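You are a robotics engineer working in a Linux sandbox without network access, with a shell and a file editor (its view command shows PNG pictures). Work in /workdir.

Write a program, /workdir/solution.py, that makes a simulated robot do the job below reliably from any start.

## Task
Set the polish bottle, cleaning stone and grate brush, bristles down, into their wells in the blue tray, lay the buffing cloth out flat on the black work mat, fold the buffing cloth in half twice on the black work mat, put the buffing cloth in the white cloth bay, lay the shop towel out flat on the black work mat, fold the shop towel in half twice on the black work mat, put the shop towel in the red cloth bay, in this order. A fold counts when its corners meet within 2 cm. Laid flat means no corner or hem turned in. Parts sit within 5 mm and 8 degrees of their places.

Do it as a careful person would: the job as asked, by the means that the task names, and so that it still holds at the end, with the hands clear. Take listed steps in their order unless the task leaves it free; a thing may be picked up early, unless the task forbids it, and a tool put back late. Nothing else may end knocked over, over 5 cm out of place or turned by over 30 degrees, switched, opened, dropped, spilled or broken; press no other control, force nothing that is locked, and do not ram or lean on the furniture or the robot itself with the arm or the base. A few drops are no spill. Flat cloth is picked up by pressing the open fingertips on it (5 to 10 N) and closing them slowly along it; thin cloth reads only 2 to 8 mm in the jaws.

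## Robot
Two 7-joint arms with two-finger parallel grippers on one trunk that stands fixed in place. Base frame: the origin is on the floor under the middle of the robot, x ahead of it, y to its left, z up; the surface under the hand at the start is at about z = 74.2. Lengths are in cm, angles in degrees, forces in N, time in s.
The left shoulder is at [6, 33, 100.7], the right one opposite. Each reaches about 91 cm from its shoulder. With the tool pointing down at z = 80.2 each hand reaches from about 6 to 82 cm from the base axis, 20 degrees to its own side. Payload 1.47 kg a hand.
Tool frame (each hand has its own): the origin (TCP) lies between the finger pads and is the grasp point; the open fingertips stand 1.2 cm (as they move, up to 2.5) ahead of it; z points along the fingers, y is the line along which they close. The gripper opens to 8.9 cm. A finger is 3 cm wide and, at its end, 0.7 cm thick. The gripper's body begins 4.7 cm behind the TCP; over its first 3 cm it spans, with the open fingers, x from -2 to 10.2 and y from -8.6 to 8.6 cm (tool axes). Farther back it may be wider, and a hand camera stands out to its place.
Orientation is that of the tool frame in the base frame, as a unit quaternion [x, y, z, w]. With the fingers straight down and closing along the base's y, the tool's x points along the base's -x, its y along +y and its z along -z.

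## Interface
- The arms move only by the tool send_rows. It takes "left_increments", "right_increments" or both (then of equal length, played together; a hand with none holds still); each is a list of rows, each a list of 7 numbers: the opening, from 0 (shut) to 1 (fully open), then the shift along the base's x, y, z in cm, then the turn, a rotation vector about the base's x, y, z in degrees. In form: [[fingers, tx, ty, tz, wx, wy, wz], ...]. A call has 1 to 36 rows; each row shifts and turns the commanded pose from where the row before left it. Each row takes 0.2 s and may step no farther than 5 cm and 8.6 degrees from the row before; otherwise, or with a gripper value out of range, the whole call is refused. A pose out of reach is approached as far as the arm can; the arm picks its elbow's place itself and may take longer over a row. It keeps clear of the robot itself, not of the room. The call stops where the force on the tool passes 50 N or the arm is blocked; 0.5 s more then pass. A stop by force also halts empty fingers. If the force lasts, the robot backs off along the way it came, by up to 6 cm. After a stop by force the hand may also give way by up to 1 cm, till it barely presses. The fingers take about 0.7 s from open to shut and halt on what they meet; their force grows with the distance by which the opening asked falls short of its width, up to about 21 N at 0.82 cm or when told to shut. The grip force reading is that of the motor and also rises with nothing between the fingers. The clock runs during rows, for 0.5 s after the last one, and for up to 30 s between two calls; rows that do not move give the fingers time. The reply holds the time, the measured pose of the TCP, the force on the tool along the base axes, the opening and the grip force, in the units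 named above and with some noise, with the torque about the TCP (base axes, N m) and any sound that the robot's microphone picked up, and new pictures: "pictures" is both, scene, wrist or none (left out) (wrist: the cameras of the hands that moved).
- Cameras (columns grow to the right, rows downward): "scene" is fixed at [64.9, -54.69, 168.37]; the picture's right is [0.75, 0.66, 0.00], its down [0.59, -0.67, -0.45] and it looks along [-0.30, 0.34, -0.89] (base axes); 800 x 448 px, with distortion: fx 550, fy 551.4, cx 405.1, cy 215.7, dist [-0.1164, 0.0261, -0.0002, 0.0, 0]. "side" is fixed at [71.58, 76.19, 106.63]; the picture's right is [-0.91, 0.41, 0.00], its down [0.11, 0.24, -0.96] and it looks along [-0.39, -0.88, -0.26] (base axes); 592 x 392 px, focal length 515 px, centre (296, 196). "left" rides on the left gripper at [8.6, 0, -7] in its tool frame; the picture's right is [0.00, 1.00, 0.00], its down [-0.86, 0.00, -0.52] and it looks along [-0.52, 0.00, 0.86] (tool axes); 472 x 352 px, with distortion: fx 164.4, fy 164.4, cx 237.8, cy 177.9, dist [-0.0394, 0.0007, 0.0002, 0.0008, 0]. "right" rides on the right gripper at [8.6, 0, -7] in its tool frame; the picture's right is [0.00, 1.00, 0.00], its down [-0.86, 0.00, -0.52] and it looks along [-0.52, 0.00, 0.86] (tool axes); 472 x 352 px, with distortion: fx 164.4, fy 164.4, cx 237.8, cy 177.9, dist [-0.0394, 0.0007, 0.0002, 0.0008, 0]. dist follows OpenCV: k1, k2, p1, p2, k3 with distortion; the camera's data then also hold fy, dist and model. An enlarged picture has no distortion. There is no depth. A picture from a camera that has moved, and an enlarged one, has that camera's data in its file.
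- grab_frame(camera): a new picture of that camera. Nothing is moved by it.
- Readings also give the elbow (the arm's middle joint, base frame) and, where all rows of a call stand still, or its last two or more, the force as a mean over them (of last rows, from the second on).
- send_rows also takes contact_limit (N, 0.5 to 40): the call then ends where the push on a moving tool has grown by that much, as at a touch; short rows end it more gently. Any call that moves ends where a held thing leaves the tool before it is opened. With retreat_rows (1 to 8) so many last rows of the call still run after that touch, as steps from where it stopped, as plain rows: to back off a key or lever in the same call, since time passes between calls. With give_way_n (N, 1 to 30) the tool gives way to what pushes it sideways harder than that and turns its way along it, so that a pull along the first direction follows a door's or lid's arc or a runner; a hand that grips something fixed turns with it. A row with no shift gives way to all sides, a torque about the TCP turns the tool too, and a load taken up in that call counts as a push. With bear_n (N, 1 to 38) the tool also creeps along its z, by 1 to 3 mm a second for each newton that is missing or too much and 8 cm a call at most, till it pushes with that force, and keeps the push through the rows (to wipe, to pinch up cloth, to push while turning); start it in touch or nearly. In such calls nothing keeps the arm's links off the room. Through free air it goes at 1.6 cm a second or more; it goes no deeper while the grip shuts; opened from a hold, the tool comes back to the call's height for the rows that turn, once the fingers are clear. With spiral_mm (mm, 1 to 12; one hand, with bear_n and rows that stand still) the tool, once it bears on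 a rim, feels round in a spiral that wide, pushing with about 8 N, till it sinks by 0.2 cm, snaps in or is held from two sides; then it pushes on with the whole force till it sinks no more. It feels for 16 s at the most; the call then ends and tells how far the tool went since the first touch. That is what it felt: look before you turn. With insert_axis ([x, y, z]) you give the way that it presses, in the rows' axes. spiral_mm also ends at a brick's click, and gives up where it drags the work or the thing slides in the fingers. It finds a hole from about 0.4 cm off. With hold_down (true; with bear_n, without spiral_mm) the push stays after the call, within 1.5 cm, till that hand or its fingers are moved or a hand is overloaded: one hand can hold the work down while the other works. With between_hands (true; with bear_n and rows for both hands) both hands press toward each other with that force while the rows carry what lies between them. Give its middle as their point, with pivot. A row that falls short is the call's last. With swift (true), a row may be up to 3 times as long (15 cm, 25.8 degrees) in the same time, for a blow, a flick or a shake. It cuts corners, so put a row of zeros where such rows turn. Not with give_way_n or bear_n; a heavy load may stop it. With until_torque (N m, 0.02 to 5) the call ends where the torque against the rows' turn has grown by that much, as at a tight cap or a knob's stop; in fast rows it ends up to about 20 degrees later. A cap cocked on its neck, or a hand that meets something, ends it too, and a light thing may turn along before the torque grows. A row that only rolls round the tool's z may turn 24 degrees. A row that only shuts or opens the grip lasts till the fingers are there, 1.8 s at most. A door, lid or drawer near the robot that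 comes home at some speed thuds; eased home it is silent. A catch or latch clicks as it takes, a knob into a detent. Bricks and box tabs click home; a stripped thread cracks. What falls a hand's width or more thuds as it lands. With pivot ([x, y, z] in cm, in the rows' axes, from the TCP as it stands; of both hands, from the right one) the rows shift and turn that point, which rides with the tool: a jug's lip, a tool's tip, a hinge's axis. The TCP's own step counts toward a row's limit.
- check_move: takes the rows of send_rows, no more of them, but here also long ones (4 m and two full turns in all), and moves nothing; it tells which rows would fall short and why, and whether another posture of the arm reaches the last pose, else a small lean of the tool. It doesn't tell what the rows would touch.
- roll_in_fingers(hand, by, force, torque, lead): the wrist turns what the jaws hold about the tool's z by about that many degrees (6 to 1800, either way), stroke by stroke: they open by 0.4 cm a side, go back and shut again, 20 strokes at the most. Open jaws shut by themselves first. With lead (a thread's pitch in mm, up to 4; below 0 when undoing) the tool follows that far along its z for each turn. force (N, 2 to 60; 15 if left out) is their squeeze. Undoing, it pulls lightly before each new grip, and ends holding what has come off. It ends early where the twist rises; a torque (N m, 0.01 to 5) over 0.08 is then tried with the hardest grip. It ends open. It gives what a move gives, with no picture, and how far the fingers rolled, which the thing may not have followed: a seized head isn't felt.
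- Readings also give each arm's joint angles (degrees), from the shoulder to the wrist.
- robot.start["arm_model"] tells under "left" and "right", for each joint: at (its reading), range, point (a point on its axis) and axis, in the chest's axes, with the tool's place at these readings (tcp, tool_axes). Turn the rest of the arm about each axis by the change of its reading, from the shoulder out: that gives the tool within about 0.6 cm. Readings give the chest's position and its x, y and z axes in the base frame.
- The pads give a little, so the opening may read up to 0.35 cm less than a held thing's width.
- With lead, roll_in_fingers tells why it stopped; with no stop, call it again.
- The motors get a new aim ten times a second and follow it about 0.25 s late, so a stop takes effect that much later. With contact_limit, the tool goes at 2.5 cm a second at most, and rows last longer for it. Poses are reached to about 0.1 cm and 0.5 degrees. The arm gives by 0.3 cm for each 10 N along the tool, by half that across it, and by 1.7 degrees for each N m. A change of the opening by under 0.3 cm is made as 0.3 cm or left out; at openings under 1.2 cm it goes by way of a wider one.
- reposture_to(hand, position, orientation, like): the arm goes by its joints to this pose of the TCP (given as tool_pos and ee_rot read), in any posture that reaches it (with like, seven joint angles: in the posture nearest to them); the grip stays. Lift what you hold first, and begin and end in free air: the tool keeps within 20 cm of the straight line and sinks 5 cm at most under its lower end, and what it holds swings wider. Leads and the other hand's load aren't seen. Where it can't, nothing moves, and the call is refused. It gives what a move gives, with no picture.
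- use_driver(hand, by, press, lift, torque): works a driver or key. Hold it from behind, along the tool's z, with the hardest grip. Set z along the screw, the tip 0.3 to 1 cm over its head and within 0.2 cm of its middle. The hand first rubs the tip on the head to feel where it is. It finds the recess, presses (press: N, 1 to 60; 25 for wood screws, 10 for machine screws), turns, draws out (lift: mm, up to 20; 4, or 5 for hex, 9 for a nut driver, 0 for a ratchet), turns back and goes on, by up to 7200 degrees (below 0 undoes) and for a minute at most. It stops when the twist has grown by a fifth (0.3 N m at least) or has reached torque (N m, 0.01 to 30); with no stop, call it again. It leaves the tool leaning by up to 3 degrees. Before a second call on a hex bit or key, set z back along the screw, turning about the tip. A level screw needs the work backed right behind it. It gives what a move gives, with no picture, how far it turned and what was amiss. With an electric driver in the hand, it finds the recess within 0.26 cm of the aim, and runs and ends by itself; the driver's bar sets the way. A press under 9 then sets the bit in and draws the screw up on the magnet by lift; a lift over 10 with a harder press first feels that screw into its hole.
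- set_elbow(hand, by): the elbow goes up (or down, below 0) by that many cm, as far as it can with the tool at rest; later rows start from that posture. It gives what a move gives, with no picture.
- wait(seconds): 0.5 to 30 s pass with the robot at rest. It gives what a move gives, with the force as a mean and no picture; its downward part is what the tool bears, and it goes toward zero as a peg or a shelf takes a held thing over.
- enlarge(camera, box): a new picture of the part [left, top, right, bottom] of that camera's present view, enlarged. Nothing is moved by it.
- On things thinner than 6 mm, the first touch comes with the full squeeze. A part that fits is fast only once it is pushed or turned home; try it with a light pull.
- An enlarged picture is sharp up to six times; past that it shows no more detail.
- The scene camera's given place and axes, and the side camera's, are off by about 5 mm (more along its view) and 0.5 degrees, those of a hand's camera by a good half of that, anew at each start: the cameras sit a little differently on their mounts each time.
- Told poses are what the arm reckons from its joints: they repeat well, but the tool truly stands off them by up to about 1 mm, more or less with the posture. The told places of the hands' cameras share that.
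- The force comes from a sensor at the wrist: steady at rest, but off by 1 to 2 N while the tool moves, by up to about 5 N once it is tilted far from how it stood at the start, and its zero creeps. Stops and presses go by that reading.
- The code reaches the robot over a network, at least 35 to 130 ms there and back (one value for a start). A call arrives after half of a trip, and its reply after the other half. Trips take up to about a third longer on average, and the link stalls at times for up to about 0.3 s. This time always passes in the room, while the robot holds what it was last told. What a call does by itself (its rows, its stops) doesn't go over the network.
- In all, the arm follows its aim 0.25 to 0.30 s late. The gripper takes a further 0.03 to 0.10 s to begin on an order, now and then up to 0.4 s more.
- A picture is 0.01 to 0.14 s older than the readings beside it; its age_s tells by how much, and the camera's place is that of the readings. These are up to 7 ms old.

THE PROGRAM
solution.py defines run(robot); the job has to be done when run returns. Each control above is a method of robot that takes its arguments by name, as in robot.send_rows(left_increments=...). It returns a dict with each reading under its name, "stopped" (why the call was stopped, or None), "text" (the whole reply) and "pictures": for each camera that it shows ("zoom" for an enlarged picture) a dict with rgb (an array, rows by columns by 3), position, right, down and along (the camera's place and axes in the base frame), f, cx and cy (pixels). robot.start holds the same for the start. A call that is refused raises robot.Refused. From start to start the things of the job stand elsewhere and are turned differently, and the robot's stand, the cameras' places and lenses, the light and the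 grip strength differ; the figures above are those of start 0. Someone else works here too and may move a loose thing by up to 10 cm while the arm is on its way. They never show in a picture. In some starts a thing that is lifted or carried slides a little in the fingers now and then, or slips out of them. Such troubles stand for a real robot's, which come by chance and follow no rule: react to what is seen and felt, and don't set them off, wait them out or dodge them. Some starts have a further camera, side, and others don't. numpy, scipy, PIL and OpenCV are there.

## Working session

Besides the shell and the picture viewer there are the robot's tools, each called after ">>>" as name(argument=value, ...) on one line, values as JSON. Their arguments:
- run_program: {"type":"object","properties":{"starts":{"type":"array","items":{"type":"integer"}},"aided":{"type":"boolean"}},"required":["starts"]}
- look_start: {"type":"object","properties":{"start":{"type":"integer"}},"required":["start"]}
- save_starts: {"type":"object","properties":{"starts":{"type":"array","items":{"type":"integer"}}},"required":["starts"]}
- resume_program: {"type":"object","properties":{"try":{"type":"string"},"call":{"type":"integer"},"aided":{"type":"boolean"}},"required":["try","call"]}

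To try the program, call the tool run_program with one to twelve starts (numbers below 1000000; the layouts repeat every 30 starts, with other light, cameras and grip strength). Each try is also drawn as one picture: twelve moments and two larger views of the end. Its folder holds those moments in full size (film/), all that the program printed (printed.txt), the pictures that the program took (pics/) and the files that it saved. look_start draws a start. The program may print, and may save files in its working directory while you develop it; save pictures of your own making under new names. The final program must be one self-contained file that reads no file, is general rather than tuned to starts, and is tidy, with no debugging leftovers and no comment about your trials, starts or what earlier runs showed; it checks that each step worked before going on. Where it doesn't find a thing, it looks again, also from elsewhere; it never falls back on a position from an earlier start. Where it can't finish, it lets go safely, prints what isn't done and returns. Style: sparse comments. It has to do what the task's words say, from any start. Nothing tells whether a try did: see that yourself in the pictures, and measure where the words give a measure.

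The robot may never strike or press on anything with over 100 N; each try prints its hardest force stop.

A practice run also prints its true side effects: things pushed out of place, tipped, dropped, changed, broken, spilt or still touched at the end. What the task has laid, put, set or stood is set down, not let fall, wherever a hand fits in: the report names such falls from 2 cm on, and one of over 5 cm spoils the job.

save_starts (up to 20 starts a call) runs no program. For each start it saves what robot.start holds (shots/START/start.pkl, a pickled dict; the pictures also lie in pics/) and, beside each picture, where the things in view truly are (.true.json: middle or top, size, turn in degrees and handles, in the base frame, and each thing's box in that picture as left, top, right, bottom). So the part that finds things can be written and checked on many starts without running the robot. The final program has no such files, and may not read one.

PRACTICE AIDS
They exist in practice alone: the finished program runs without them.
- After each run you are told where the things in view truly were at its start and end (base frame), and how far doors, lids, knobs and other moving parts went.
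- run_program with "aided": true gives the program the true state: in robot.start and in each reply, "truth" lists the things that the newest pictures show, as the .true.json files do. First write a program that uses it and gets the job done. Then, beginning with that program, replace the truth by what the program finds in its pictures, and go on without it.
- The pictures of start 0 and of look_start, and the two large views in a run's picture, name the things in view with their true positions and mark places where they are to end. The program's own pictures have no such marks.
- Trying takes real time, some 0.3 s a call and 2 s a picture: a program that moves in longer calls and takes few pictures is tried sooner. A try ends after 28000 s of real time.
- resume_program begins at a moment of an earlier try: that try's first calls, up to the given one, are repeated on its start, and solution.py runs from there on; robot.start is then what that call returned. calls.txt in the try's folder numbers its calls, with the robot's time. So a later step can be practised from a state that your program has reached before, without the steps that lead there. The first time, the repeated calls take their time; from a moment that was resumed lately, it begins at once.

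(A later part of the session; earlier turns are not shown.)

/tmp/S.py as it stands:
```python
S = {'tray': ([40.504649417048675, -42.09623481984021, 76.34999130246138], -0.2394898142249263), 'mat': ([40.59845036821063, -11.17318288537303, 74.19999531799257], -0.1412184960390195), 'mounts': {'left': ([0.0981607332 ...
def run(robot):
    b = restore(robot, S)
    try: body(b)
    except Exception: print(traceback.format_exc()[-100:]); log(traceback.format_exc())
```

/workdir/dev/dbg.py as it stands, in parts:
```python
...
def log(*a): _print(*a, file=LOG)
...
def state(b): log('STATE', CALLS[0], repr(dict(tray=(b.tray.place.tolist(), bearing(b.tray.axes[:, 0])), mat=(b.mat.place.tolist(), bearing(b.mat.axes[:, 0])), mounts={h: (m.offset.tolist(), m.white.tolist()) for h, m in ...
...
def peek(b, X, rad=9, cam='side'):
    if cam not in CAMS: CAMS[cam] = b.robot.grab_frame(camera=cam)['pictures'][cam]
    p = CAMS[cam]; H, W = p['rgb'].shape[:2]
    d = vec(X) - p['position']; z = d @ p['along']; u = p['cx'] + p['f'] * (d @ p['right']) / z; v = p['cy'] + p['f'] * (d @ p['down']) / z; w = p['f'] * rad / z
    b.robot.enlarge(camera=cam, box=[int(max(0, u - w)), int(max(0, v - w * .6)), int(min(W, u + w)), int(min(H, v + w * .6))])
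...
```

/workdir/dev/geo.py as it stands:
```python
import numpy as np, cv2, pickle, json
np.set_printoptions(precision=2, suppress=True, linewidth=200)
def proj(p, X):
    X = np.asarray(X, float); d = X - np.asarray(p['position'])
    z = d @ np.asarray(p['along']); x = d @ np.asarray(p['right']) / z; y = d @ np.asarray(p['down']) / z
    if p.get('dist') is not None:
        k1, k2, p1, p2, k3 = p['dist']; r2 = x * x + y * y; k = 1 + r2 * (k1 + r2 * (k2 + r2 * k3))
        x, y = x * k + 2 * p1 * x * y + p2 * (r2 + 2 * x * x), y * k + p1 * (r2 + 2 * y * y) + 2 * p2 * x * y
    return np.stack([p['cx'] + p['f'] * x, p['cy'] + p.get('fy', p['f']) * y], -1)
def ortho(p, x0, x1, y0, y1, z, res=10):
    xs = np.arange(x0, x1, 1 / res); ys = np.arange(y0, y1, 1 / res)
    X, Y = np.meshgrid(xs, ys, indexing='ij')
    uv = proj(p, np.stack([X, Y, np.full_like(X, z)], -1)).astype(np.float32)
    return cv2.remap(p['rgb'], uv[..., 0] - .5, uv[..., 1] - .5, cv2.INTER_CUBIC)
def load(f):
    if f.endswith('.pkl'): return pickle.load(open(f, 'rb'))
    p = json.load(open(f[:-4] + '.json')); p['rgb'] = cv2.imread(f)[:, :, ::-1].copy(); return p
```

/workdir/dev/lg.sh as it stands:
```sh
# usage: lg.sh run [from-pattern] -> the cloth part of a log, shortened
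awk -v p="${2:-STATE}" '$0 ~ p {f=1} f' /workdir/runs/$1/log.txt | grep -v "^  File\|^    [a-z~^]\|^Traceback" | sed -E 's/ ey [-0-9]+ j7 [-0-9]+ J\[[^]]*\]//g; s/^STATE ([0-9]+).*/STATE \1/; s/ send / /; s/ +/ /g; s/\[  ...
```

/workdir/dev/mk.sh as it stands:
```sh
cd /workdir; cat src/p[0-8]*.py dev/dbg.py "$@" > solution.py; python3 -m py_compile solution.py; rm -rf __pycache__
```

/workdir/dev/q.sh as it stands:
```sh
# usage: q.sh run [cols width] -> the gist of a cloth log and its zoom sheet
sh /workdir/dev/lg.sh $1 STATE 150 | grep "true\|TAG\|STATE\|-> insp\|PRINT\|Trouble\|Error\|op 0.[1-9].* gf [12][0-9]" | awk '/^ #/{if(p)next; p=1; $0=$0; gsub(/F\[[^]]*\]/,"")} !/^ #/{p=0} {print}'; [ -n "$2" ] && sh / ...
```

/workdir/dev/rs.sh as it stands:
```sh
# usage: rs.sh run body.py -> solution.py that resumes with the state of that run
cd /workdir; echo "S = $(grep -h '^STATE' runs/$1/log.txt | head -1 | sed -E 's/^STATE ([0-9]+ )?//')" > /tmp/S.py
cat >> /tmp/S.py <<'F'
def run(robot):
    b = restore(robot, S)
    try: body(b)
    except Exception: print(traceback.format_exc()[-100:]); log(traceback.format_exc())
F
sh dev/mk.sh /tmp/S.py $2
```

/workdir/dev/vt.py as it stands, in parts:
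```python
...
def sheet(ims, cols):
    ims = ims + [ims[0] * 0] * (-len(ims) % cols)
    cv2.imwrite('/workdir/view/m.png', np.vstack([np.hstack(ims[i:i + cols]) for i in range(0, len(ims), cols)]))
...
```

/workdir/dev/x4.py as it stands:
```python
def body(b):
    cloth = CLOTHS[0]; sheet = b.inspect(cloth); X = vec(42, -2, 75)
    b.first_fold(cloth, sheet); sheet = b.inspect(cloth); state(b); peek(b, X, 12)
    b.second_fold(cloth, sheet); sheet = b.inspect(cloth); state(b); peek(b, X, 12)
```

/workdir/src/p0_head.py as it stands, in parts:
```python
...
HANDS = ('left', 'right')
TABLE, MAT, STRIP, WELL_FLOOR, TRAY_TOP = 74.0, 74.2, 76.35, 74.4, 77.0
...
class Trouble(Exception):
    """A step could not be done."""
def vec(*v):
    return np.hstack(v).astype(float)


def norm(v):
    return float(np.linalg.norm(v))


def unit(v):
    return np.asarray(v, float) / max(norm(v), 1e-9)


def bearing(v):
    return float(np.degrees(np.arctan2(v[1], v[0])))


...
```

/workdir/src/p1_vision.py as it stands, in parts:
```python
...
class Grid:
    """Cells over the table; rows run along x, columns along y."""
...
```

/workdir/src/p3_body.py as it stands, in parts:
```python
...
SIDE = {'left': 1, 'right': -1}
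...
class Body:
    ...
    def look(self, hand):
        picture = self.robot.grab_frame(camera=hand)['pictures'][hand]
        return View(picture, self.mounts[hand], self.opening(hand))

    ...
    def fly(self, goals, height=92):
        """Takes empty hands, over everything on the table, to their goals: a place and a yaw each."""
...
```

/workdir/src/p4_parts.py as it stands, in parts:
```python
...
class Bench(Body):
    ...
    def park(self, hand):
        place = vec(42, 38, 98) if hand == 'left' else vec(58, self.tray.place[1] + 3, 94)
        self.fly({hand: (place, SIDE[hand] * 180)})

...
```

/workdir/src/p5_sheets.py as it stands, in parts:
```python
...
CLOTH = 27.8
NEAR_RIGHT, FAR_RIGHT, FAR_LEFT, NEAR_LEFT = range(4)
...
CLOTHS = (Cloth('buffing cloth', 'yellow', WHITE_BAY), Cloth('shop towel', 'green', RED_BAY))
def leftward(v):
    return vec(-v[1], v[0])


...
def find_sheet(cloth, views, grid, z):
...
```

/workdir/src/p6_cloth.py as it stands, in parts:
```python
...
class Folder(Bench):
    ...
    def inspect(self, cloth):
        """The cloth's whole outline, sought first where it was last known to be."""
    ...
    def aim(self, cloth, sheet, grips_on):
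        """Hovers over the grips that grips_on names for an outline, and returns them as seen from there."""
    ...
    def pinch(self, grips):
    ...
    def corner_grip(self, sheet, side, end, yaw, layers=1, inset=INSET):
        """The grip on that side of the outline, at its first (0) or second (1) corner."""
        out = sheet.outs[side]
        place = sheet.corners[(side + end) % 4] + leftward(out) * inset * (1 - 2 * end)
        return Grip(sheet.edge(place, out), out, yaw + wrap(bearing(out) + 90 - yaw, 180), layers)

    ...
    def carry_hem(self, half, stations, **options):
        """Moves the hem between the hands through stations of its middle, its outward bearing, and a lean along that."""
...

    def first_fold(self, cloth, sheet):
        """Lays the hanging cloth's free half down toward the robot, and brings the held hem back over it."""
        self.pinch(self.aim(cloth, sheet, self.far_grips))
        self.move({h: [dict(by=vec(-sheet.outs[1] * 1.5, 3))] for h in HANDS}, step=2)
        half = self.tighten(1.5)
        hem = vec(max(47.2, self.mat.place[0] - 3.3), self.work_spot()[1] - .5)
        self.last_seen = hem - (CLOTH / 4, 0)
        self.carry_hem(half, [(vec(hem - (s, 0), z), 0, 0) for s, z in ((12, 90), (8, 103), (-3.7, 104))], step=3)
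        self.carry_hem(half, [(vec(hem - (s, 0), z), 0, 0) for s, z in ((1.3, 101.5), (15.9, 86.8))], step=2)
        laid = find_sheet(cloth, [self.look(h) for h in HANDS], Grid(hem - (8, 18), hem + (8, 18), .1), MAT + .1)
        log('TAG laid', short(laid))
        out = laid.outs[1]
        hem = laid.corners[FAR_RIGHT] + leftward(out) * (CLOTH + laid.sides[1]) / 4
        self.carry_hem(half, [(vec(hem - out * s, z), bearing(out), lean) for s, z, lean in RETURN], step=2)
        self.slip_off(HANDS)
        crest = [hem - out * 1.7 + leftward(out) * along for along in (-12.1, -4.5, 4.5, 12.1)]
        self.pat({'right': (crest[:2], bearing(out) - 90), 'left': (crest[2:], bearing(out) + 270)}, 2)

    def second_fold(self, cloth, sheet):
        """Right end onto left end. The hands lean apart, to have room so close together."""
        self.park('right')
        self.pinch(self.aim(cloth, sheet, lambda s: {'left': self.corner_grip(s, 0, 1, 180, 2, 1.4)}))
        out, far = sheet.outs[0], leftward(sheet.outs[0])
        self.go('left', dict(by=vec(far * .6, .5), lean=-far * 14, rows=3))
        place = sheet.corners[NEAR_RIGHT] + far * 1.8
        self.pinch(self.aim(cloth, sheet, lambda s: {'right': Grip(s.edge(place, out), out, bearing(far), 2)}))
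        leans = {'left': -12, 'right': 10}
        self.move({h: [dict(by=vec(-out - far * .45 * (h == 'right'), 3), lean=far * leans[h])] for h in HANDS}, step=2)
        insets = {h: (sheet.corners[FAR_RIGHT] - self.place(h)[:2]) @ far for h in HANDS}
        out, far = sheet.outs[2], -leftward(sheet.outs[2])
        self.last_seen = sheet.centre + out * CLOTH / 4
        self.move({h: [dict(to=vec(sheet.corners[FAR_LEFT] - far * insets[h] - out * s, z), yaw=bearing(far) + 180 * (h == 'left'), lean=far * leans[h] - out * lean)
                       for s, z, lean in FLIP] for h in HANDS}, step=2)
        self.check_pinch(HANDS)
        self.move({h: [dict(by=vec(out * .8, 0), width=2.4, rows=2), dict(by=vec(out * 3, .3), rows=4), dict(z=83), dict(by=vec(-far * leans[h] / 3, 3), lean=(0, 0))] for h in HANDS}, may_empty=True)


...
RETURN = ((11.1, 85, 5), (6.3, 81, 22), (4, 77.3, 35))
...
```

```bash
cd /workdir; cat dev/e24.py; echo ------; cat dev/e25.py; echo -----; sh dev/q.sh 071_start0 | head -60; ls runs/071_start0; cat dev/zs.sh dev/sv.py dev/pk.py
```

```text
def run(robot):
    b = Bot(robot); N = 'buffing cloth'; h = 'right'; yc = -9.7; xg = 41.0; m = 3.6
    press_drag(b, {h: ([36.2, 1.6], (0, .8), 0)}, force=3, z=74.6)
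    b.go(h, D(p=[38, -2, 84])); b.zoom(h, ZB); b.cloth(N)
    b.go(h, D(p=[xg, -9, 84], yaw=0)); b.snap(h); b.cloth(N)
    plough2(b, {h: ([xg, yc + m], (0, -1), (1, 0), 0, 0)}, w=m + 1.2, drop=.25, most=4.5)
    b.zoom(h, ZB); b.cloth(N)
    if b.last[h + '_opening'] < .1: return
    b.go(h, D(d=[0, 1.5, 4.5]), D(d=[0, 3.5, 4]), D(d=[0, 4, 2.5]), D(d=[0, 1, 4]), step=2); b.zoom(h, ZB); b.cloth(N)
    bx, by = 36.6, -45.3; by += xg - 42
    b.go(h, D(z=102), D(p=[bx + 4, by + 10, 102], yaw=-180), D(p=[bx - 8, by, 99], yaw=-270), D(p=[bx - 12, by, 92], lean=(-30, 0)), D(n=3)); b.zoom(h, ZB); b.cloth(N)
    for x, z in ((-9.5, 88.5), (-3.5, 86), (1, 82.5), (5.2, 77.8)):
        b.go(h, D(p=[bx + x, by, z], lean=(-30, 0)), step=1.5); b.zoom(h, ZB); b.cloth(N)
    b.go(h, D(g=2.4 / 8.9, d=[.8, 0, .3], n=2), D(d=[1, 0, 2], n=3), D(d=[0, 0, 3]), D(p=[bx, by - 2, 88], lean=(0, 0), g=1)); b.snap(h); b.cloth(N)
------
def run(robot):
    b = Bot(robot); N = 'buffing cloth'; yl, yr = 3.95, -23.75
    S = {'left': -8, 'right': 15}; X = {'left': 47.9, 'right': 35.55}; ym = (yl + yr) / 2; tl = 12
    b.path({h: [D(p=[X[h], y, z], lean=(S[h], -l)) for y, z, l in ((yr + 7, 83.5, 0), (ym - 2, 86.5, 0), (ym + 4, 85, 5), (yl - 6, 80.5, tl))] for h in H}, step=2); b.show('over'); b.cloth(N)
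    b.path({h: [D(p=[X[h], yl - 3.1 + 2.5 * np.sin(np.radians(tl)), 78.3], lean=(S[h], -tl))] for h in H}, step=1); b.show('down'); b.zoom('right', ZB); b.zoom('left', ZB); b.cloth(N)
    b.path({h: [D(g=2.4 / 8.9, d=[0, .8, 0], n=2), D(n=1)] for h in H}); b.zoom('right', ZB); b.zoom('left', ZB); b.cloth(N)
    b.path({h: [D(d=[0, 3, .3], n=3), D(d=[0, 0, 3]), D(d=[0, -6, 2], lean=(S[h], 0))] for h in H}); b.zoom('right', ZB); b.zoom('left', ZB); b.cloth(N)
    h = 'right'
    b.path({'left': [D(p=[42, 30, 95], lean=(0, 0))], 'right': [D(p=[38, -4, 88], lean=(0, 0))]})
    b.go(h, D(p=[41.8, 2, 84], yaw=0)); b.snap(h); b.cloth(N)
    plough2(b, {h: ([41.8, yl - 3.7], (0, 1), (1, 0), 0, 0)}, w=5.2, drop=.25, most=4.5)
    b.zoom(h, ZB); b.cloth(N)
    if b.last[h + '_opening'] < .1: return
    b.go(h, D(d=[0, -2, 5]), D(d=[0, -4, 9]), step=2); b.zoom(h, ZB); b.cloth(N)
    bx, by = 36.6, -45.3
    b.go(h, D(z=102), D(p=[bx + 4, by + 10, 102], yaw=-140), D(p=[bx, by + 6.5, 99], yaw=-180), D(p=[bx, by + 6.2, 89], lean=(0, 15)), D(n=3)); b.zoom(h, ZB); b.cloth(N)
    b.go(h, D(p=[bx, by + 4, 86], lean=(0, 20)), D(p=[bx, by + 0, 81.5]), step=1.5); b.zoom(h, ZB); b.cloth(N)
    b.go(h, D(p=[bx, by - 4.6, 78.3]), step=1.5); b.zoom(h, ZB); b.cloth(N)
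    b.go(h, D(g=2.4 / 8.9, d=[0, -.8, .3], n=2), D(d=[0, -1, 2], n=3), D(d=[0, 0, 3]), D(p=[bx, by - 2, 88], lean=(0, 0), g=1)); b.snap(h); b.cloth(N)
-----
STATE 0
 true [[27.5,4.6,74.3],[27.7,-23.1,74.3],[55.7,-23.7,74.3],[55.3,3.9,74.3]] d [27.7 28. 27.6 27.8 40. 38.6] open 0.99 top 74.7
 -> inspect [area 733 corners [[27.8,-22.9],[55.4,-23.9],[55.4,3.5],[27.6,4.4]] sides [27.62 27.41 27.76 27.36] gaps [0.14 0.36 0.37 0.17]]
 #11 t222.8 l [52.52 1.95 76.75]  op 0.19 gf 19.0 r [52.76 -22.12 76.71]  op 0.19 gf 20.9 
 true [[46.7,4.3,74.3],[45.6,-23.3,74.4],[31.4,-24.2,84.4],[31.3,3.6,84.3]] d [27.6 17.4 27.8 18.4 33.9 32. ] open 0.57 top 85.7
TAG laid [area 92 corners [[39.2,-23.5],[45.7,-23.5],[45.1,-7.3],[39.2,-7.6]] sides [6.52 16.14 5.91 15.88] gaps [0.25 0.29 0.05 0.03]]
 #19 t238.8 l [40.84 -0.44 77.38]  op 0.19 gf 19.1 r [41.86 -24.71 77.32]  op 0.19 gf 21.5 
 true [[46.5,4.4,74.3],[45.6,-23.3,74.3],[45.6,-26.1,74.3],[44.8,1.6,74.4]] d [27.7 2.8 27.7 3.3 30.5 24.9] open 0.49 top 76.4
 -> inspect [area 345 corners [[32.1,-24.3],[45.3,-26.6],[46.4,4.8],[32.5,1.5]] sides [13.39 31.41 14.34 25.83] gaps [0.31 0.58 0.66 0.6 ]]
STATE 26
 #37 t270.4 l [44.52 -23.52 76.79]  op 0.19 gf 17.2 
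PRINT raise Trouble('a hand fell short of its place')
<run_path>.Trouble: a hand fell short of its place
<run_path>.Trouble: a hand fell short of its place
calls.txt
film
film.png
log.txt
pics
printed.txt
solution.py
v002.pkl
v003.pkl
v005.pkl
v006.pkl
v017.pkl
v018.pkl
v025.pkl
v026.pkl
v027.pkl
v028.pkl
v032.pkl
# usage: zs.sh run cols width [pattern] -> sheet of the enlarged pictures of a run
cd /workdir; python3 dev/pk.py $2 $3 $(grep -E "#[0-9]+ ${4:-zoom}" runs/$1/log.txt | sed -E 's/ *#([0-9]+).*/\1/' | xargs printf "runs/$1/v%03d.pkl ")
import sys; _a = sys.argv; sys.argv = ['x']; __name__ = 'x'
exec(open('/workdir/dev/pv.py').read()); exec(open('/workdir/src/p5_sheets.py').read())
# usage: sv.py cols res run:cloth:calls(,)[:z] ...  -> outline and corners, with the truth
def show(spec, res):
    run, k, calls, *z = spec.split(':'); cloth = CLOTHS[int(k)]; z = float(z[0]) if z else 74.3
    vs = [PV(f'/workdir/runs/{run}/v{int(c):03d}.pkl') for c in calls.split(',')]
    t = [v.T[cloth.name] for v in vs if cloth.name in v.T][-1]; c = np.array(t['own_corners']); m = vec(t['centre'][:2])
    sh = find_sheet(cloth, vs, Grid(m - 22, m + 22, .15), z); r = max(np.abs(sh.rim - sh.centre).max() + 3, 11); r = 18 if r > 13 else 11; res = res * 18 / r; m = sh.centre
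    x0, x1, y0, y1 = m[0] - r, m[0] + r, m[1] - r, m[1] + r
    g = Grid((x0, y0), (x1, y1), 1 / res); acc = 0; W = 1e-30
    for v in vs:
        rgb, seen = v.plan(g, z); w = (seen / (((g.xy - v.place[:2]) ** 2).sum(-1) + (v.place[2] - z) ** 2) ** 6)[..., None]; acc = acc + w * rgb; W = W + w
    im = acc / W; im = np.ascontiguousarray(np.clip(im * 170 / np.percentile(im, 95), 0, 255).astype(np.uint8)[::-1, ::-1, ::-1]); px = ticks(im, x0, x1, y0, y1, res)
    for p in sh.rim[::4]: cv2.circle(im, px(*p), 0, (255, 0, 255), -1)
    for p in sh.corners: cv2.drawMarker(im, px(*p), (255, 255, 0), 0, 8)
    for p in c: cv2.circle(im, px(p[0], p[1]), 3, (0, 0, 255), 1)
    cv2.putText(im, spec, (30, im.shape[0] - 6), 0, .4, (0, 255, 255))
    print(spec, 'whole', sh.is_whole, 'area', round(sh.area), 'sides', sh.sides, 'gaps', sh.gaps, 'open', t['lies_open'], 'z', c[:, 2], t['top_z'])
    n = int(36 * float(_a[2])); return cv2.resize(im, (n, n))
if len(_a) > 3: sheet([show(s, float(_a[2])) for s in _a[3:]], int(_a[1]))
import sys; sys.path.insert(0,'/workdir/dev')
from geo import *
# usage: pk.py cols width files...
cols, w = int(sys.argv[1]), int(sys.argv[2]); ims = []
for f in sys.argv[3:]:
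    im = load(f)['rgb'][:, :, ::-1]; im = cv2.resize(im, (w, int(im.shape[0] * w / im.shape[1])), interpolation=cv2.INTER_CUBIC if w > im.shape[1] else cv2.INTER_AREA)
    cv2.putText(im, '/'.join(f.split('/')[-2:])[4:-4], (4, 14), 0, .5, (0, 255, 255), 1); ims.append(im)
h = max(i.shape[0] for i in ims); ims = [np.vstack([i, np.zeros((h - i.shape[0], w, 3), np.uint8)]) for i in ims]
ims += [np.zeros((h, w, 3), np.uint8)] * (-len(ims) % cols)
cv2.imwrite('/workdir/view/m.png', np.vstack([np.hstack(ims[i:i + cols]) for i in range(0, len(ims), cols)]))
```

```bash
cd /workdir; python3 dev/pk.py 2 600 runs/071_start0/v017.pkl runs/071_start0/v018.pkl; sh dev/lg.sh 071_start0 "-> inspect" 170 | sed -n 1,40p
```

```text
 -> inspect [area 733 corners [[27.8,-22.9],[55.4,-23.9],[55.4,3.5],[27.6,4.4]] sides [27.62 27.41 27.76 27.36] gaps [0.14 0.36 0.37 0.17]]
first_fold (buffing cloth [area 733 corners [[27.8,-22.9],[55.4,-23.9],[55.4,3.5],[27.6,4.4]] sides [27.62 27.41 27.76 27.36] gaps [0.14 0.36 0.37 0.17]])
aim (buffing cloth [area 733 corners [[27.8,-22.9],[55.4,-23.9],[55.4,3.5],[27.6,4.4]] sides [27.62 27.41 27.76 27.36] gaps [0.14 0.36 0.37 0.17]] )
 #4 t213.4 l [54.02 1.79 86.09] F[0.1,-0.1,0.0] op 0.0 gf 16.5 r [54.18 -22.21 86.04] F[-0.1,0.2,0.8] op 0.0 gf 16.0 
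 #5 look right
 #6 look left
 -> aim {right:[[55.55 -22.1 ] yaw -90] left:[[55.4 1.92] yaw 270]}
pinch ({right:[[55.55 -22.1 ] yaw -90] left:[[55.4 1.92] yaw 270]})
 #7 t215.0 l [54.46 1.91 77.25] F[0.0,-0.2,0.2] op 4.54 gf 0.1 r [54.59 -22.04 77.26] F[0.2,0.1,0.8] op 4.54 gf 0.0 
 #8 t217.2 l [54.41 1.91 76.76] F[0.1,-0.2,0.2] op 4.54 gf 0.0 r [54.62 -22.04 76.79] F[0.0,0.2,0.5] op 4.54 gf 0.2 
 #9 t220.8 {'bear_n': 6} l [52.66 1.84 76.78] F[2.1,-0.4,3.1] op 0.35 gf 0.1 r [52.92 -22.09 76.73] F[1.9,0.3,3.9] op 0.61 gf 0.2 
 #10 t221.8 l [52.56 1.91 76.74] F[1.5,-0.9,2.3] op 0.64 gf 0.0 r [52.72 -22.12 76.72] F[0.8,0.4,1.8] op 0.58 gf 0.0 
 #11 t222.8 l [52.52 1.95 76.75] F[0.7,0.1,3.3] op 0.19 gf 19.0 r [52.76 -22.12 76.71] F[0.8,0.5,2.6] op 0.19 gf 20.9 
 #12 t224.0 l [51.06 1.98 79.6 ] F[0.2,-0.1,-0.1] op 0.19 gf 18.4 r [51.25 -22.11 79.65] F[0.0,0.3,0.3] op 0.19 gf 20.7 
tighten (1.50)
 #13 t225.5 {'contact_limit': 2} l [51.01 2.13 79.7 ] F[0.2,-2.0,0.2] op 0.19 gf 18.9 r [51.22 -22.28 79.62] F[0.2,2.1,0.6] op 0.19 gf 20.9 4 (right hand): the force on t
 #14 t226.5 l [51.01 2.08 79.69] F[0.0,-1.5,0.0] op 0.19 gf 19.0 r [51.23 -22.29 79.62] F[0.4,1.4,0.8] op 0.19 gf 21.0 
 -> tighten 12.19
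 #15 t231.1 l [50.9 1.7 103.93] F[0.2,-1.0,0.1] op 0.19 gf 19.2 r [50.85 -22.63 104.02] F[0.0,1.1,0.3] op 0.19 gf 21.4 
 #16 t235.3 l [31.25 1.7 86.72] F[0.2,-1.2,0.5] op 0.19 gf 19.3 r [31.31 -22.65 86.81] F[-0.1,1.0,0.8] op 0.19 gf 21.1 
 #17 look left
 true [[46.7,4.3,74.3],[45.6,-23.3,74.4],[31.4,-24.2,84.4],[31.3,3.6,84.3]] d [27.6 17.4 27.8 18.4 33.9 32. ] open 0.57 top 85.7
 #18 look right
TAG laid [area 92 corners [[39.2,-23.5],[45.7,-23.5],[45.1,-7.3],[39.2,-7.6]] sides [6.52 16.14 5.91 15.88] gaps [0.25 0.29 0.05 0.03]]
 #19 t238.8 l [40.84 -0.44 77.38] F[-0.8,0.1,0.0] op 0.19 gf 19.1 r [41.86 -24.71 77.32] F[0.1,0.6,0.6] op 0.19 gf 21.5 
 #20 t242.3 l [39.13 -0.49 82.01] F[0.0,-0.1,0.1] op 1.82 gf 0.1 r [40.14 -24.85 81.96] F[-0.3,0.3,0.5] op 1.79 gf 0.0 
 #21 t247.6 l [43.12 -0.44 83.04] F[0.1,0.1,0.1] op 0.0 gf 16.7 r [43.72 -16.99 83.04] F[-0.2,0.1,0.6] op 0.0 gf 17.3 
inspect (buffing cloth)
 #22 t249.2 l [40.25 1.52 93.95] F[0.5,-0.1,-0.1] op 0.0 gf 17.3 r [40.34 -22.42 94.07] F[-0.5,0.0,0.3] op 0.0 gf 16.8 
 #23 t251.7 repo {'hand': 'left','position': [40.25,1.52,93.95],'orientation': [0.708,0.706,-0.002,-0.001],'like': [-42.586863598965,np.float64(0.9001332835565514),0,120.
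 #24 t253.2 repo {'hand': 'right','position': [40.27,-22.51,94.06],'orientation': [0.708,0.707,0.0,-0.001],'like': [17.019277731666993,np.float64(-20.29323107831973),0,14
 #25 look left
 true [[46.5,4.4,74.3],[45.6,-23.3,74.3],[45.6,-26.1,74.3],[44.8,1.6,74.4]] d [27.7 2.8 27.7 3.3 30.5 24.9] open 0.49 top 76.4
 #26 look right
 -> inspect [area 345 corners [[32.1,-24.3],[45.3,-26.6],[46.4,4.8],[32.5,1.5]] sides [13.39 31.41 14.34 25.83] gaps [0.31 0.58 0.66 0.6 ]]
STATE 26
 #27 look side
 #28 zoom side
second_fold (buffing cloth [area 345 corners [[32.1,-24.3],[45.3,-26.6],[46.4,4.8],[32.5,1.5]] sides [13.39 31.41 14.34 25.83] gaps [0.31 0.58 0.66 0.6 ]])
 #29 t256.5 r [58.01 -39.13 93.98] F[-0.3,-0.3,0.6] op 0.0 gf 17.2 
```

View /workdir/view/m.png

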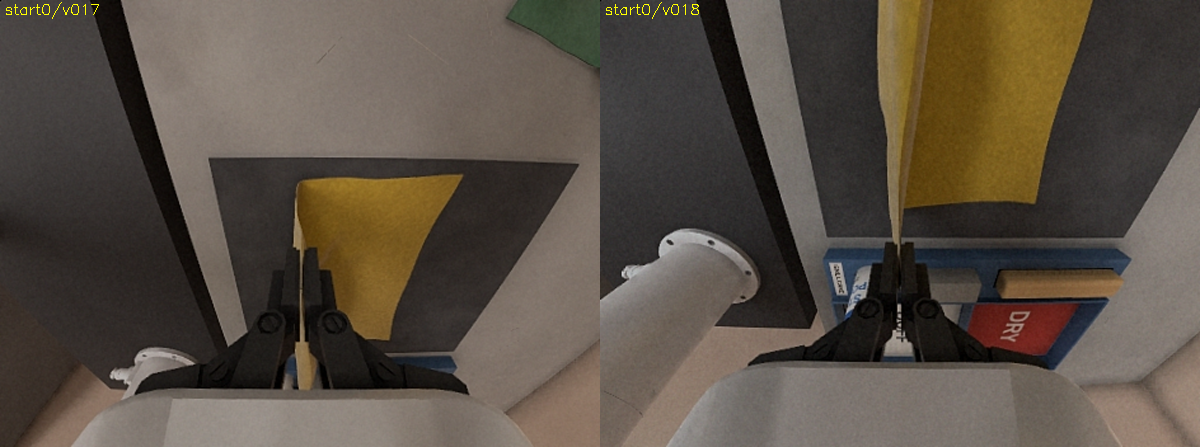

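```bash
cd /workdir; python3 - <<'E'
p='src/p6_cloth.py'; s=open(p).read()
old=s[s.index("        laid = find_sheet(cloth, [self.look(h) for h in HANDS]"):s.index("        self.carry_hem(half, [(vec(hem - out * s, z), bearing(out), lean) for s, z, lean in RETURN]")]
new='''        left, right = (self.free_corner(cloth, h, hem + (0, SIDE[h] * CLOTH / 2)) for h in HANDS)
        log('TAG laid', left, right)
        hem, out = (left + right) / 2, -leftward(unit(left - right))
'''
s=s.replace(old,new)
s=s.replace('''    def first_fold(self''','''    def free_corner(self, cloth, hand, expected):
        laid = find_sheet(cloth, [self.look(hand)], Grid(expected - 8, expected + 8, .1), MAT + .1)
        corner = laid and laid.corners[FAR_LEFT if hand == 'left' else FAR_RIGHT]
        if corner is None or norm(corner - expected) > 4:
            raise Trouble('the free half did not lie down straight')
        return corner

    def first_fold(self''')
s=s.replace('''        self.park('right')
        self.pinch(self.aim(cloth, sheet, lambda s: {'left': self.corner_grip(s, 0, 1, 180, 2, 1.4)}))
        out, far = sheet.outs[0], leftward(sheet.outs[0])
''','''        out, far = sheet.outs[0], leftward(sheet.outs[0])
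        self.fly({'right': (vec(sheet.corners[NEAR_RIGHT] - far * 4, 86), bearing(far))}, 86)
        self.pinch(self.aim(cloth, sheet, lambda s: {'left': self.corner_grip(s, 0, 1, 180, 2, 1.4)}))
''')
open(p,'w').write(s)
E
sh dev/rs.sh 055_start0 dev/x4.py
```

```text
(no output)
```

>>> resume_program(try="runs/060_start0", call=125, aided=true)

```text
start 0: the program ran to its end; ended at 284 s after 49 calls; force stops 0; side effects: none; picture: runs/072_start0/film.png
truly, at the start (base frame, cm): polish bottle middle [46.0, -0.5, 80.1], turned 168.0 degrees; cleaning stone middle [33.0, -6.5, 76.3], turned -17.0 degrees; grate brush middle [51.1, -21.3, 76.1], turned -60.0 degrees; buffing cloth middle [29.9, 26.3, 74.5], its own corners [[19.6, 39.8, 74.1], [20.8, 13.5, 74.1], [39.4, 12.4, 74.1], [40.0, 38.9, 74.1]], 64% lying open; black work mat top [40.6, -11.1, 74.2], turned -90.0 degrees; white cloth bay top [31.6, -45.3, 74.3], turned -90.0 degrees; shop towel middle [59.6, 26.7, 74.9], its own corners [[54.1, 40.9, 74.1], [45.8, 15.9, 74.2], [67.5, 12.9, 74.1], [72.2, 38.2, 74.1]], 61% lying open; red cloth bay top [49.6, -45.3, 74.3], turned -90.0 degrees; care kit tray middle [40.6, -42.1, 75.5], turned -90.0 degrees
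truly, at the end (base frame, cm): polish bottle middle [27.8, -32.5, 80.3], turned 168.0 degrees; cleaning stone middle [36.6, -32.5, 76.5], turned -90.0 degrees; grate brush middle [50.1, -32.5, 76.3], turned -90.0 degrees; buffing cloth middle [40.8, -2.8, 74.8], its own corners [[47.2, 4.2, 74.3], [36.7, -6.4, 76.1], [49.3, 2.2, 74.6], [47.5, 4.0, 74.3]], 28% lying open; black work mat top [40.6, -11.1, 74.2], turned -90.0 degrees; white cloth bay top [31.6, -45.3, 74.3], turned -90.0 degrees; shop towel middle [59.6, 26.7, 74.9], its own corners [[54.1, 40.9, 74.1], [45.8, 15.9, 74.2], [67.5, 12.9, 74.1], [72.2, 38.2, 74.1]], 61% lying open; red cloth bay top [49.6, -45.3, 74.3], turned -90.0 degrees; care kit tray middle [40.6, -42.1, 75.5], turned -90.0 degrees
```

```bash
cd /workdir; sh dev/q.sh 072_start0 2 600
```

```text
STATE 0
 true [[27.5,4.6,74.3],[27.7,-23.1,74.3],[55.7,-23.7,74.3],[55.3,3.9,74.3]] d [27.7 28. 27.6 27.8 40. 38.6] open 0.99 top 74.7
 -> inspect [area 732 corners [[27.8,-22.9],[55.4,-23.9],[55.4,3.5],[27.6,4.4]] sides [27.62 27.42 27.76 27.36] gaps [0.2 0.36 0.37 0.17]]
 #11 t221.8 l [52.68 1.9 76.76]  op 0.19 gf 21.2 r [52.68 -22.09 76.74]  op 0.19 gf 17.7 
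 true [[47.3,4.3,74.3],[46.0,-23.5,74.3],[31.4,-24.3,84.4],[31.4,3.6,84.2]] d [27.8 17.8 27.9 18.7 34.2 32.3] open 0.57 top 85.7
TAG laid [47.35 4.12] [46.07 -23.47]
 #19 t237.2 l [43.29 2.63 77.34]  op 0.19 gf 21.0 r [42.13 -21.57 77.42]  op 0.19 gf 18.4 
 true [[47.3,4.2,74.3],[46.0,-23.5,74.3],[47.5,-22.5,74.3],[47.5,4.2,74.3]] d [27.7 1.8 26.7 0.2 26.7 27.7] open 0.51 top 75.6
 -> inspect [area 367 corners [[33.6,-24.2],[47.4,-23.2],[47.3,4.0],[33.6,4.0]] sides [13.83 27.27 13.65 28.2 ] gaps [0.54 0.78 0.15 0.34]]
STATE 24
 #34 t263.2 l [45.89 -20.67 76.8 ]  op 0.16 gf 19.8 
 true [[47.3,4.2,74.3],[46.3,-21.8,74.3],[48.7,-21.1,75.0],[47.5,4.0,74.3]] d [26. 2.6 25.1 0.3 25.3 25.8] open 0.48 top 76.7
 #42 t273.3 r [35.17 -21.56 76.92]  op 0.26 gf 19.2 
 true [[47.2,4.2,74.3],[36.7,-6.4,76.1],[49.3,2.2,74.6],[47.5,4.0,74.3]] d [15. 15.3 2.6 0.4 2.9 15.1] open 0.28 top 76.6
 -> inspect [area 194 corners [[33.3,-8.4],[49.2,-10.2],[49.5,3.6],[34.1,5.1]] sides [15.98 13.85 15.49 13.47] gaps [0.19 0.51 1.73 1.45]]
STATE 48
```

```bash
cd /workdir; sh dev/lg.sh 072_start0 "second_fold" 170 | cut -c1-200; python3 dev/pk.py 3 450 runs/072_start0/v0{23,26,30,38,46,50}.pkl 2>&1 || ls runs/072_start0
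```

```text
second_fold (buffing cloth [area 367 corners [[33.6,-24.2],[47.4,-23.2],[47.3,4.0],[33.6,4.0]] sides [13.83 27.27 13.65 28.2 ] gaps [0.54 0.78 0.15 0.34]])
 #27 t251.2 r [29.77 -24.64 85.99] F[0.1,0.0,0.4] op 0.0 gf 17.0 
aim (buffing cloth [area 367 corners [[33.6,-24.2],[47.4,-23.2],[47.3,4.0],[33.6,4.0]] sides [13.83 27.27 13.65 28.2 ] gaps [0.54 0.78 0.15 0.34]] )
 #28 t254.7 l [45.84 -22.17 86.07] F[0.2,-0.2,0.1] op 0.0 gf 16.8 
 #29 look left
 -> aim {left:[[46.06 -23.35] yaw 186]}
pinch ({left:[[46.06 -23.35] yaw 186]})
 #30 t256.2 l [45.89 -22.26 77.2 ] F[0.2,-0.1,-0.4] op 4.67 gf 0.0 
 #31 t258.2 l [45.99 -22.42 76.82] F[0.0,-0.3,0.1] op 4.67 gf 0.0 
 #32 t261.2 {'bear_n': 6} l [45.92 -20.9 76.79] F[1.1,-2.6,4.9] op 0.64 gf 0.1 
 #33 t262.2 l [45.86 -20.79 76.8 ] F[0.7,-2.1,3.2] op 0.61 gf 0.0 
 #34 t263.2 l [45.89 -20.67 76.8 ] F[0.7,-0.9,3.6] op 0.16 gf 19.8 
 #35 t264.4 l [46.48 -20.54 77.06] F[0.1,0.0,1.2] op 0.16 gf 19.4 
aim (buffing cloth [area 367 corners [[33.6,-24.2],[47.4,-23.2],[47.3,4.0],[33.6,4.0]] sides [13.83 27.27 13.65 28.2 ] gaps [0.54 0.78 0.15 0.34]] )
 #36 t265.4 r [35.33 -22.65 85.96] F[-0.5,-0.2,0.3] op 0.0 gf 16.5 
 #37 look right
 true [[47.3,4.2,74.3],[46.3,-21.8,74.3],[48.7,-21.1,75.0],[47.5,4.0,74.3]] d [26. 2.6 25.1 0.3 25.3 25.8] open 0.48 top 76.7
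 -> aim {right:[[35.46 -24.24] yaw 6]}
pinch ({right:[[35.46 -24.24] yaw 6]})
 #38 t266.9 r [35.33 -23.28 77.4 ] F[0.4,-0.2,0.9] op 4.67 gf 0.1 
 #39 t268.1 r [35.37 -23.3 76.8 ] F[0.1,-0.2,0.7] op 4.67 gf 0.1 
 #40 t271.3 {'bear_n': 6} r [35.23 -21.42 76.75] F[0.3,1.2,2.8] op 0.67 gf 1.2 
 #41 t272.3 r [35.15 -21.58 76.9 ] F[-0.5,-0.3,1.4] op 0.64 gf 0.5 
 #42 t273.3 r [35.17 -21.56 76.92] F[0.1,0.2,1.7] op 0.26 gf 19.2 
 #43 t274.6 l [46.35 -19.54 80. ] F[-0.8,-0.9,-0.2] op 0.16 gf 19.7 r [34.65 -20.53 79.86] F[1.0,-0.2,0.4] op 0.26 gf 19.0 
 #44 t278.4 l [46.55 1.39 78.31] F[-0.7,-0.9,0.3] op 0.16 gf 20.0 r [34.81 1.46 78.31] F[0.8,0.2,0.6] op 0.19 gf 19.4 
 #45 t281.0 l [50.62 5.16 86.01] F[0.4,-0.1,-0.1] op 2.37 gf 0.1 r [31.5 5.17 85.98] F[-0.1,0.2,0.4] op 2.4 gf 0.0 
inspect (buffing cloth)
 #46 t284.1 l [40.47 8.98 93.99] F[0.5,-0.3,-0.1] op 2.37 gf 0.1 r [40.49 -15.06 93.96] F[0.0,0.2,0.5] op 2.4 gf 0.1 
 #47 look left
 true [[47.2,4.2,74.3],[36.7,-6.4,76.1],[49.3,2.2,74.6],[47.5,4.0,74.3]] d [15. 15.3 2.6 0.4 2.9 15.1] open 0.28 top 76.6
 #48 look right
 -> inspect [area 194 corners [[33.3,-8.4],[49.2,-10.2],[49.5,3.6],[34.1,5.1]] sides [15.98 13.85 15.49 13.47] gaps [0.19 0.51 1.73 1.45]]
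STATE 48
 #49 zoom side
Traceback (most recent call last):
  File "/workdir/dev/pk.py", line 6, in <module>
    im = load(f)['rgb'][:, :, ::-1]; im = cv2.resize(im, (w, int(im.shape[0] * w / im.shape[1])), interpolation=cv2.INTER_CUBIC if w > im.shape[1] else cv2.INTER_AREA)
         ~~~~^^^
  File "/workdir/dev/geo.py", line 16, in load
    if f.endswith('.pkl'): return pickle.load(open(f, 'rb'))
                                              ~~~~^^^^^^^^^
FileNotFoundError: [Errno 2] No such file or directory: 'runs/072_start0/v030.pkl'
calls.txt
film
film.png
log.txt
pics
printed.txt
solution.py
v002.pkl
v003.pkl
v005.pkl
v006.pkl
v017.pkl
v018.pkl
v023.pkl
v024.pkl
v025.pkl
v026.pkl
v029.pkl
v037.pkl
v047.pkl
v048.pkl
v049.pkl
```

```bash
cd /workdir; python3 dev/pk.py 2 600 runs/072_start0/v0{24,26,37,49}.pkl
```

```text
(no output)
```

View /workdir/view/m.png

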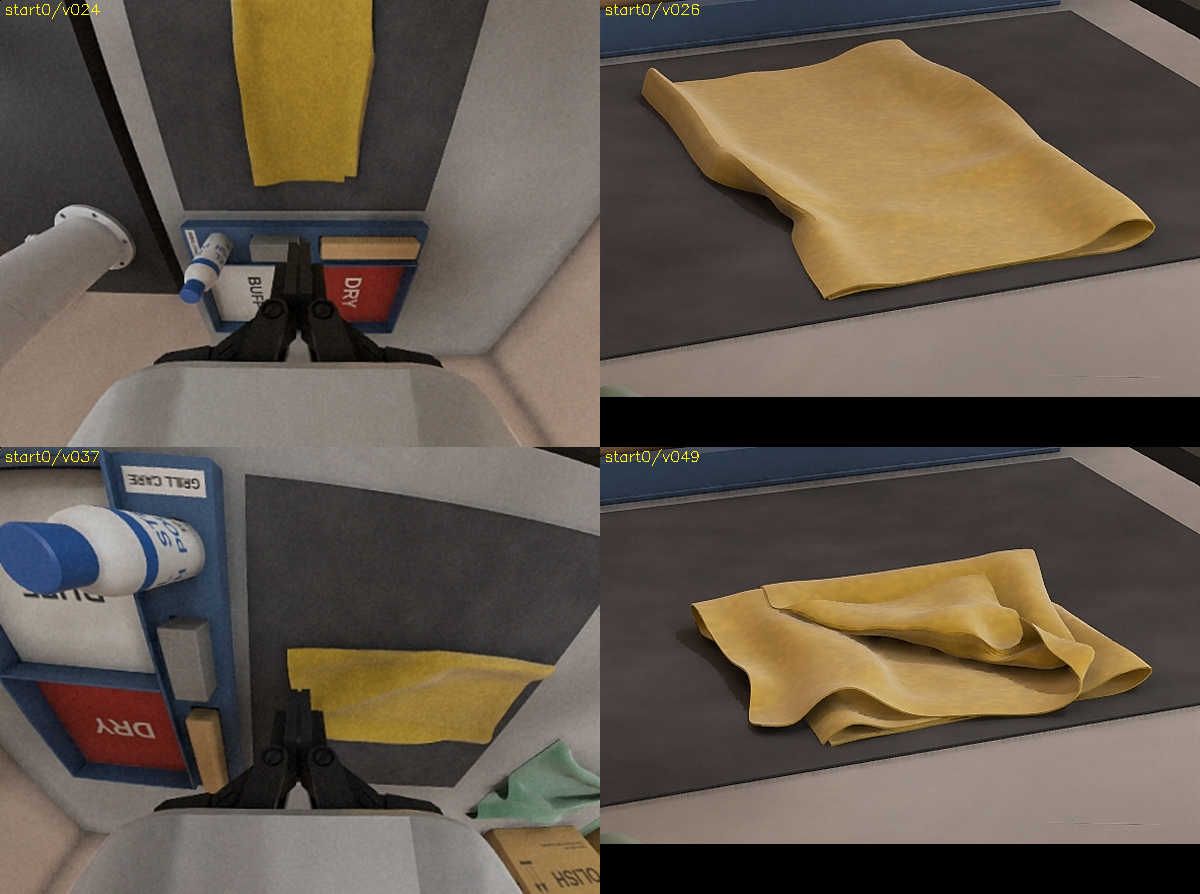

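```bash
cd /workdir; python3 - <<'E'
p='src/p6_cloth.py'; s=open(p).read()
s=s.replace("((12, 90), (8, 103), (-3.7, 104))], step=3)","((12, 90), (8, 103), (-6, 104))], step=3)")
s=s.replace("((1.3, 101.5), (15.9, 86.8))], step=2)","((-2, 101.5), (20.5, 87), (15.9, 86.8))], step=2)")
s=s.replace("self.corner_grip(s, 0, 1, 180, 2, 1.4)","self.corner_grip(s, 0, 1, 180, 2, 2.2)")
open(p,'w').write(s)
E
cat > dev/x4.py <<'E'
def body(b):
    cloth = CLOTHS[0]; sheet = b.inspect(cloth); X = vec(42, -6, 75)
    b.first_fold(cloth, sheet); sheet = b.inspect(cloth); state(b); peek(b, X, 14)
    b.second_fold(cloth, sheet); sheet = b.inspect(cloth); state(b); peek(b, X, 14)
E
sh dev/rs.sh 055_start0 dev/x4.py
```

```text
(no output)
```

>>> resume_program(try="runs/060_start0", call=125, aided=true)

```text
start 0: the program ran to its end; ended at 289 s after 51 calls; force stops 0; side effects: none; picture: runs/073_start0/film.png
truly, at the start (base frame, cm): polish bottle middle [46.0, -0.5, 80.1], turned 168.0 degrees; cleaning stone middle [33.0, -6.5, 76.3], turned -17.0 degrees; grate brush middle [51.1, -21.3, 76.1], turned -60.0 degrees; buffing cloth middle [29.9, 26.3, 74.5], its own corners [[19.6, 39.8, 74.1], [20.8, 13.5, 74.1], [39.4, 12.4, 74.1], [40.0, 38.9, 74.1]], 64% lying open; black work mat top [40.6, -11.1, 74.2], turned -90.0 degrees; white cloth bay top [31.6, -45.3, 74.3], turned -90.0 degrees; shop towel middle [59.6, 26.7, 74.9], its own corners [[54.1, 40.9, 74.1], [45.8, 15.9, 74.2], [67.5, 12.9, 74.1], [72.2, 38.2, 74.1]], 61% lying open; red cloth bay top [49.6, -45.3, 74.3], turned -90.0 degrees; care kit tray middle [40.6, -42.1, 75.5], turned -90.0 degrees
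truly, at the end (base frame, cm): polish bottle middle [27.8, -32.5, 80.3], turned 168.0 degrees; cleaning stone middle [36.6, -32.5, 76.5], turned -90.0 degrees; grate brush middle [50.1, -32.5, 76.3], turned -90.0 degrees; buffing cloth middle [42.3, -2.4, 74.7], its own corners [[48.2, 4.2, 74.3], [46.8, 1.9, 75.8], [49.5, 4.3, 76.0], [48.6, 3.2, 74.4]], 28% lying open; black work mat top [40.6, -11.1, 74.2], turned -90.0 degrees; white cloth bay top [31.6, -45.3, 74.3], turned -90.0 degrees; shop towel middle [59.6, 26.7, 74.9], its own corners [[54.1, 40.9, 74.1], [45.8, 15.9, 74.2], [67.5, 12.9, 74.1], [72.2, 38.2, 74.1]], 61% lying open; red cloth bay top [49.6, -45.3, 74.3], turned -90.0 degrees; care kit tray middle [40.6, -42.1, 75.5], turned -90.0 degrees
```

```bash
cd /workdir; sh dev/q.sh 073_start0 2 600
```

```text
STATE 0
 true [[27.5,4.6,74.3],[27.7,-23.1,74.3],[55.7,-23.7,74.3],[55.3,3.9,74.3]] d [27.7 28. 27.6 27.8 40. 38.6] open 0.99 top 74.7
 -> inspect [area 733 corners [[27.8,-22.9],[55.4,-23.9],[55.4,3.5],[27.6,4.4]] sides [27.62 27.41 27.76 27.36] gaps [0.14 0.36 0.37 0.17]]
 #11 t222.2 l [52.7 1.83 76.77]  op 0.19 gf 20.1 r [52.67 -22.05 76.73]  op 0.19 gf 19.6 
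 true [[48.1,4.2,74.3],[48.0,-23.3,74.3],[31.3,-24.2,84.3],[31.3,3.6,84.3]] d [27.5 19.5 27.8 19.6 34.5 33.2] open 0.61 top 85.6
TAG laid [48.12 4.05] [48.07 -23.27]
 #19 t237.8 l [44.15 2.51 77.45]  op 0.19 gf 20.6 r [44.17 -21.51 77.4 ]  op 0.19 gf 19.5 
 true [[48.2,4.2,74.3],[48.0,-23.3,74.3],[48.7,-23.1,74.4],[48.4,3.1,74.3]] d [27.5 0.7 26.2 1.1 27.3 26.4] open 0.5 top 75.7
 -> inspect [area 365 corners [[35.6,-24.4],[48.8,-23.4],[48.2,4.1],[35.0,3.7]] sides [13.28 27.44 13.23 28.14] gaps [0.5 0.3 0.24 0.23]]
STATE 25
 #36 t268.1 l [45.9 -20.97 76.84]  op 0.29 gf 18.9 
 true [[48.2,4.2,74.3],[47.5,-20.7,74.2],[50.0,-20.6,75.4],[48.6,3.2,74.3]] d [24.9 2.8 23.9 1.1 24.9 23.9] open 0.46 top 76.6
 #44 t277.7 r [37.15 -21.61 77. ]  op 0.26 gf 20.6 
 true [[48.2,4.2,74.3],[46.8,1.9,75.8],[49.5,4.3,76.0],[48.6,3.2,74.4]] d [3.1 3.6 2.1 1.1 2.1 2.6] open 0.28 top 76.5
 -> inspect [area 196 corners [[35.0,-9.6],[52.1,-8.9],[49.6,4.3],[35.1,4.6]] sides [17.15 13.49 14.42 14.18] gaps [0.93 1.6 1.53 1.36]]
STATE 50
```

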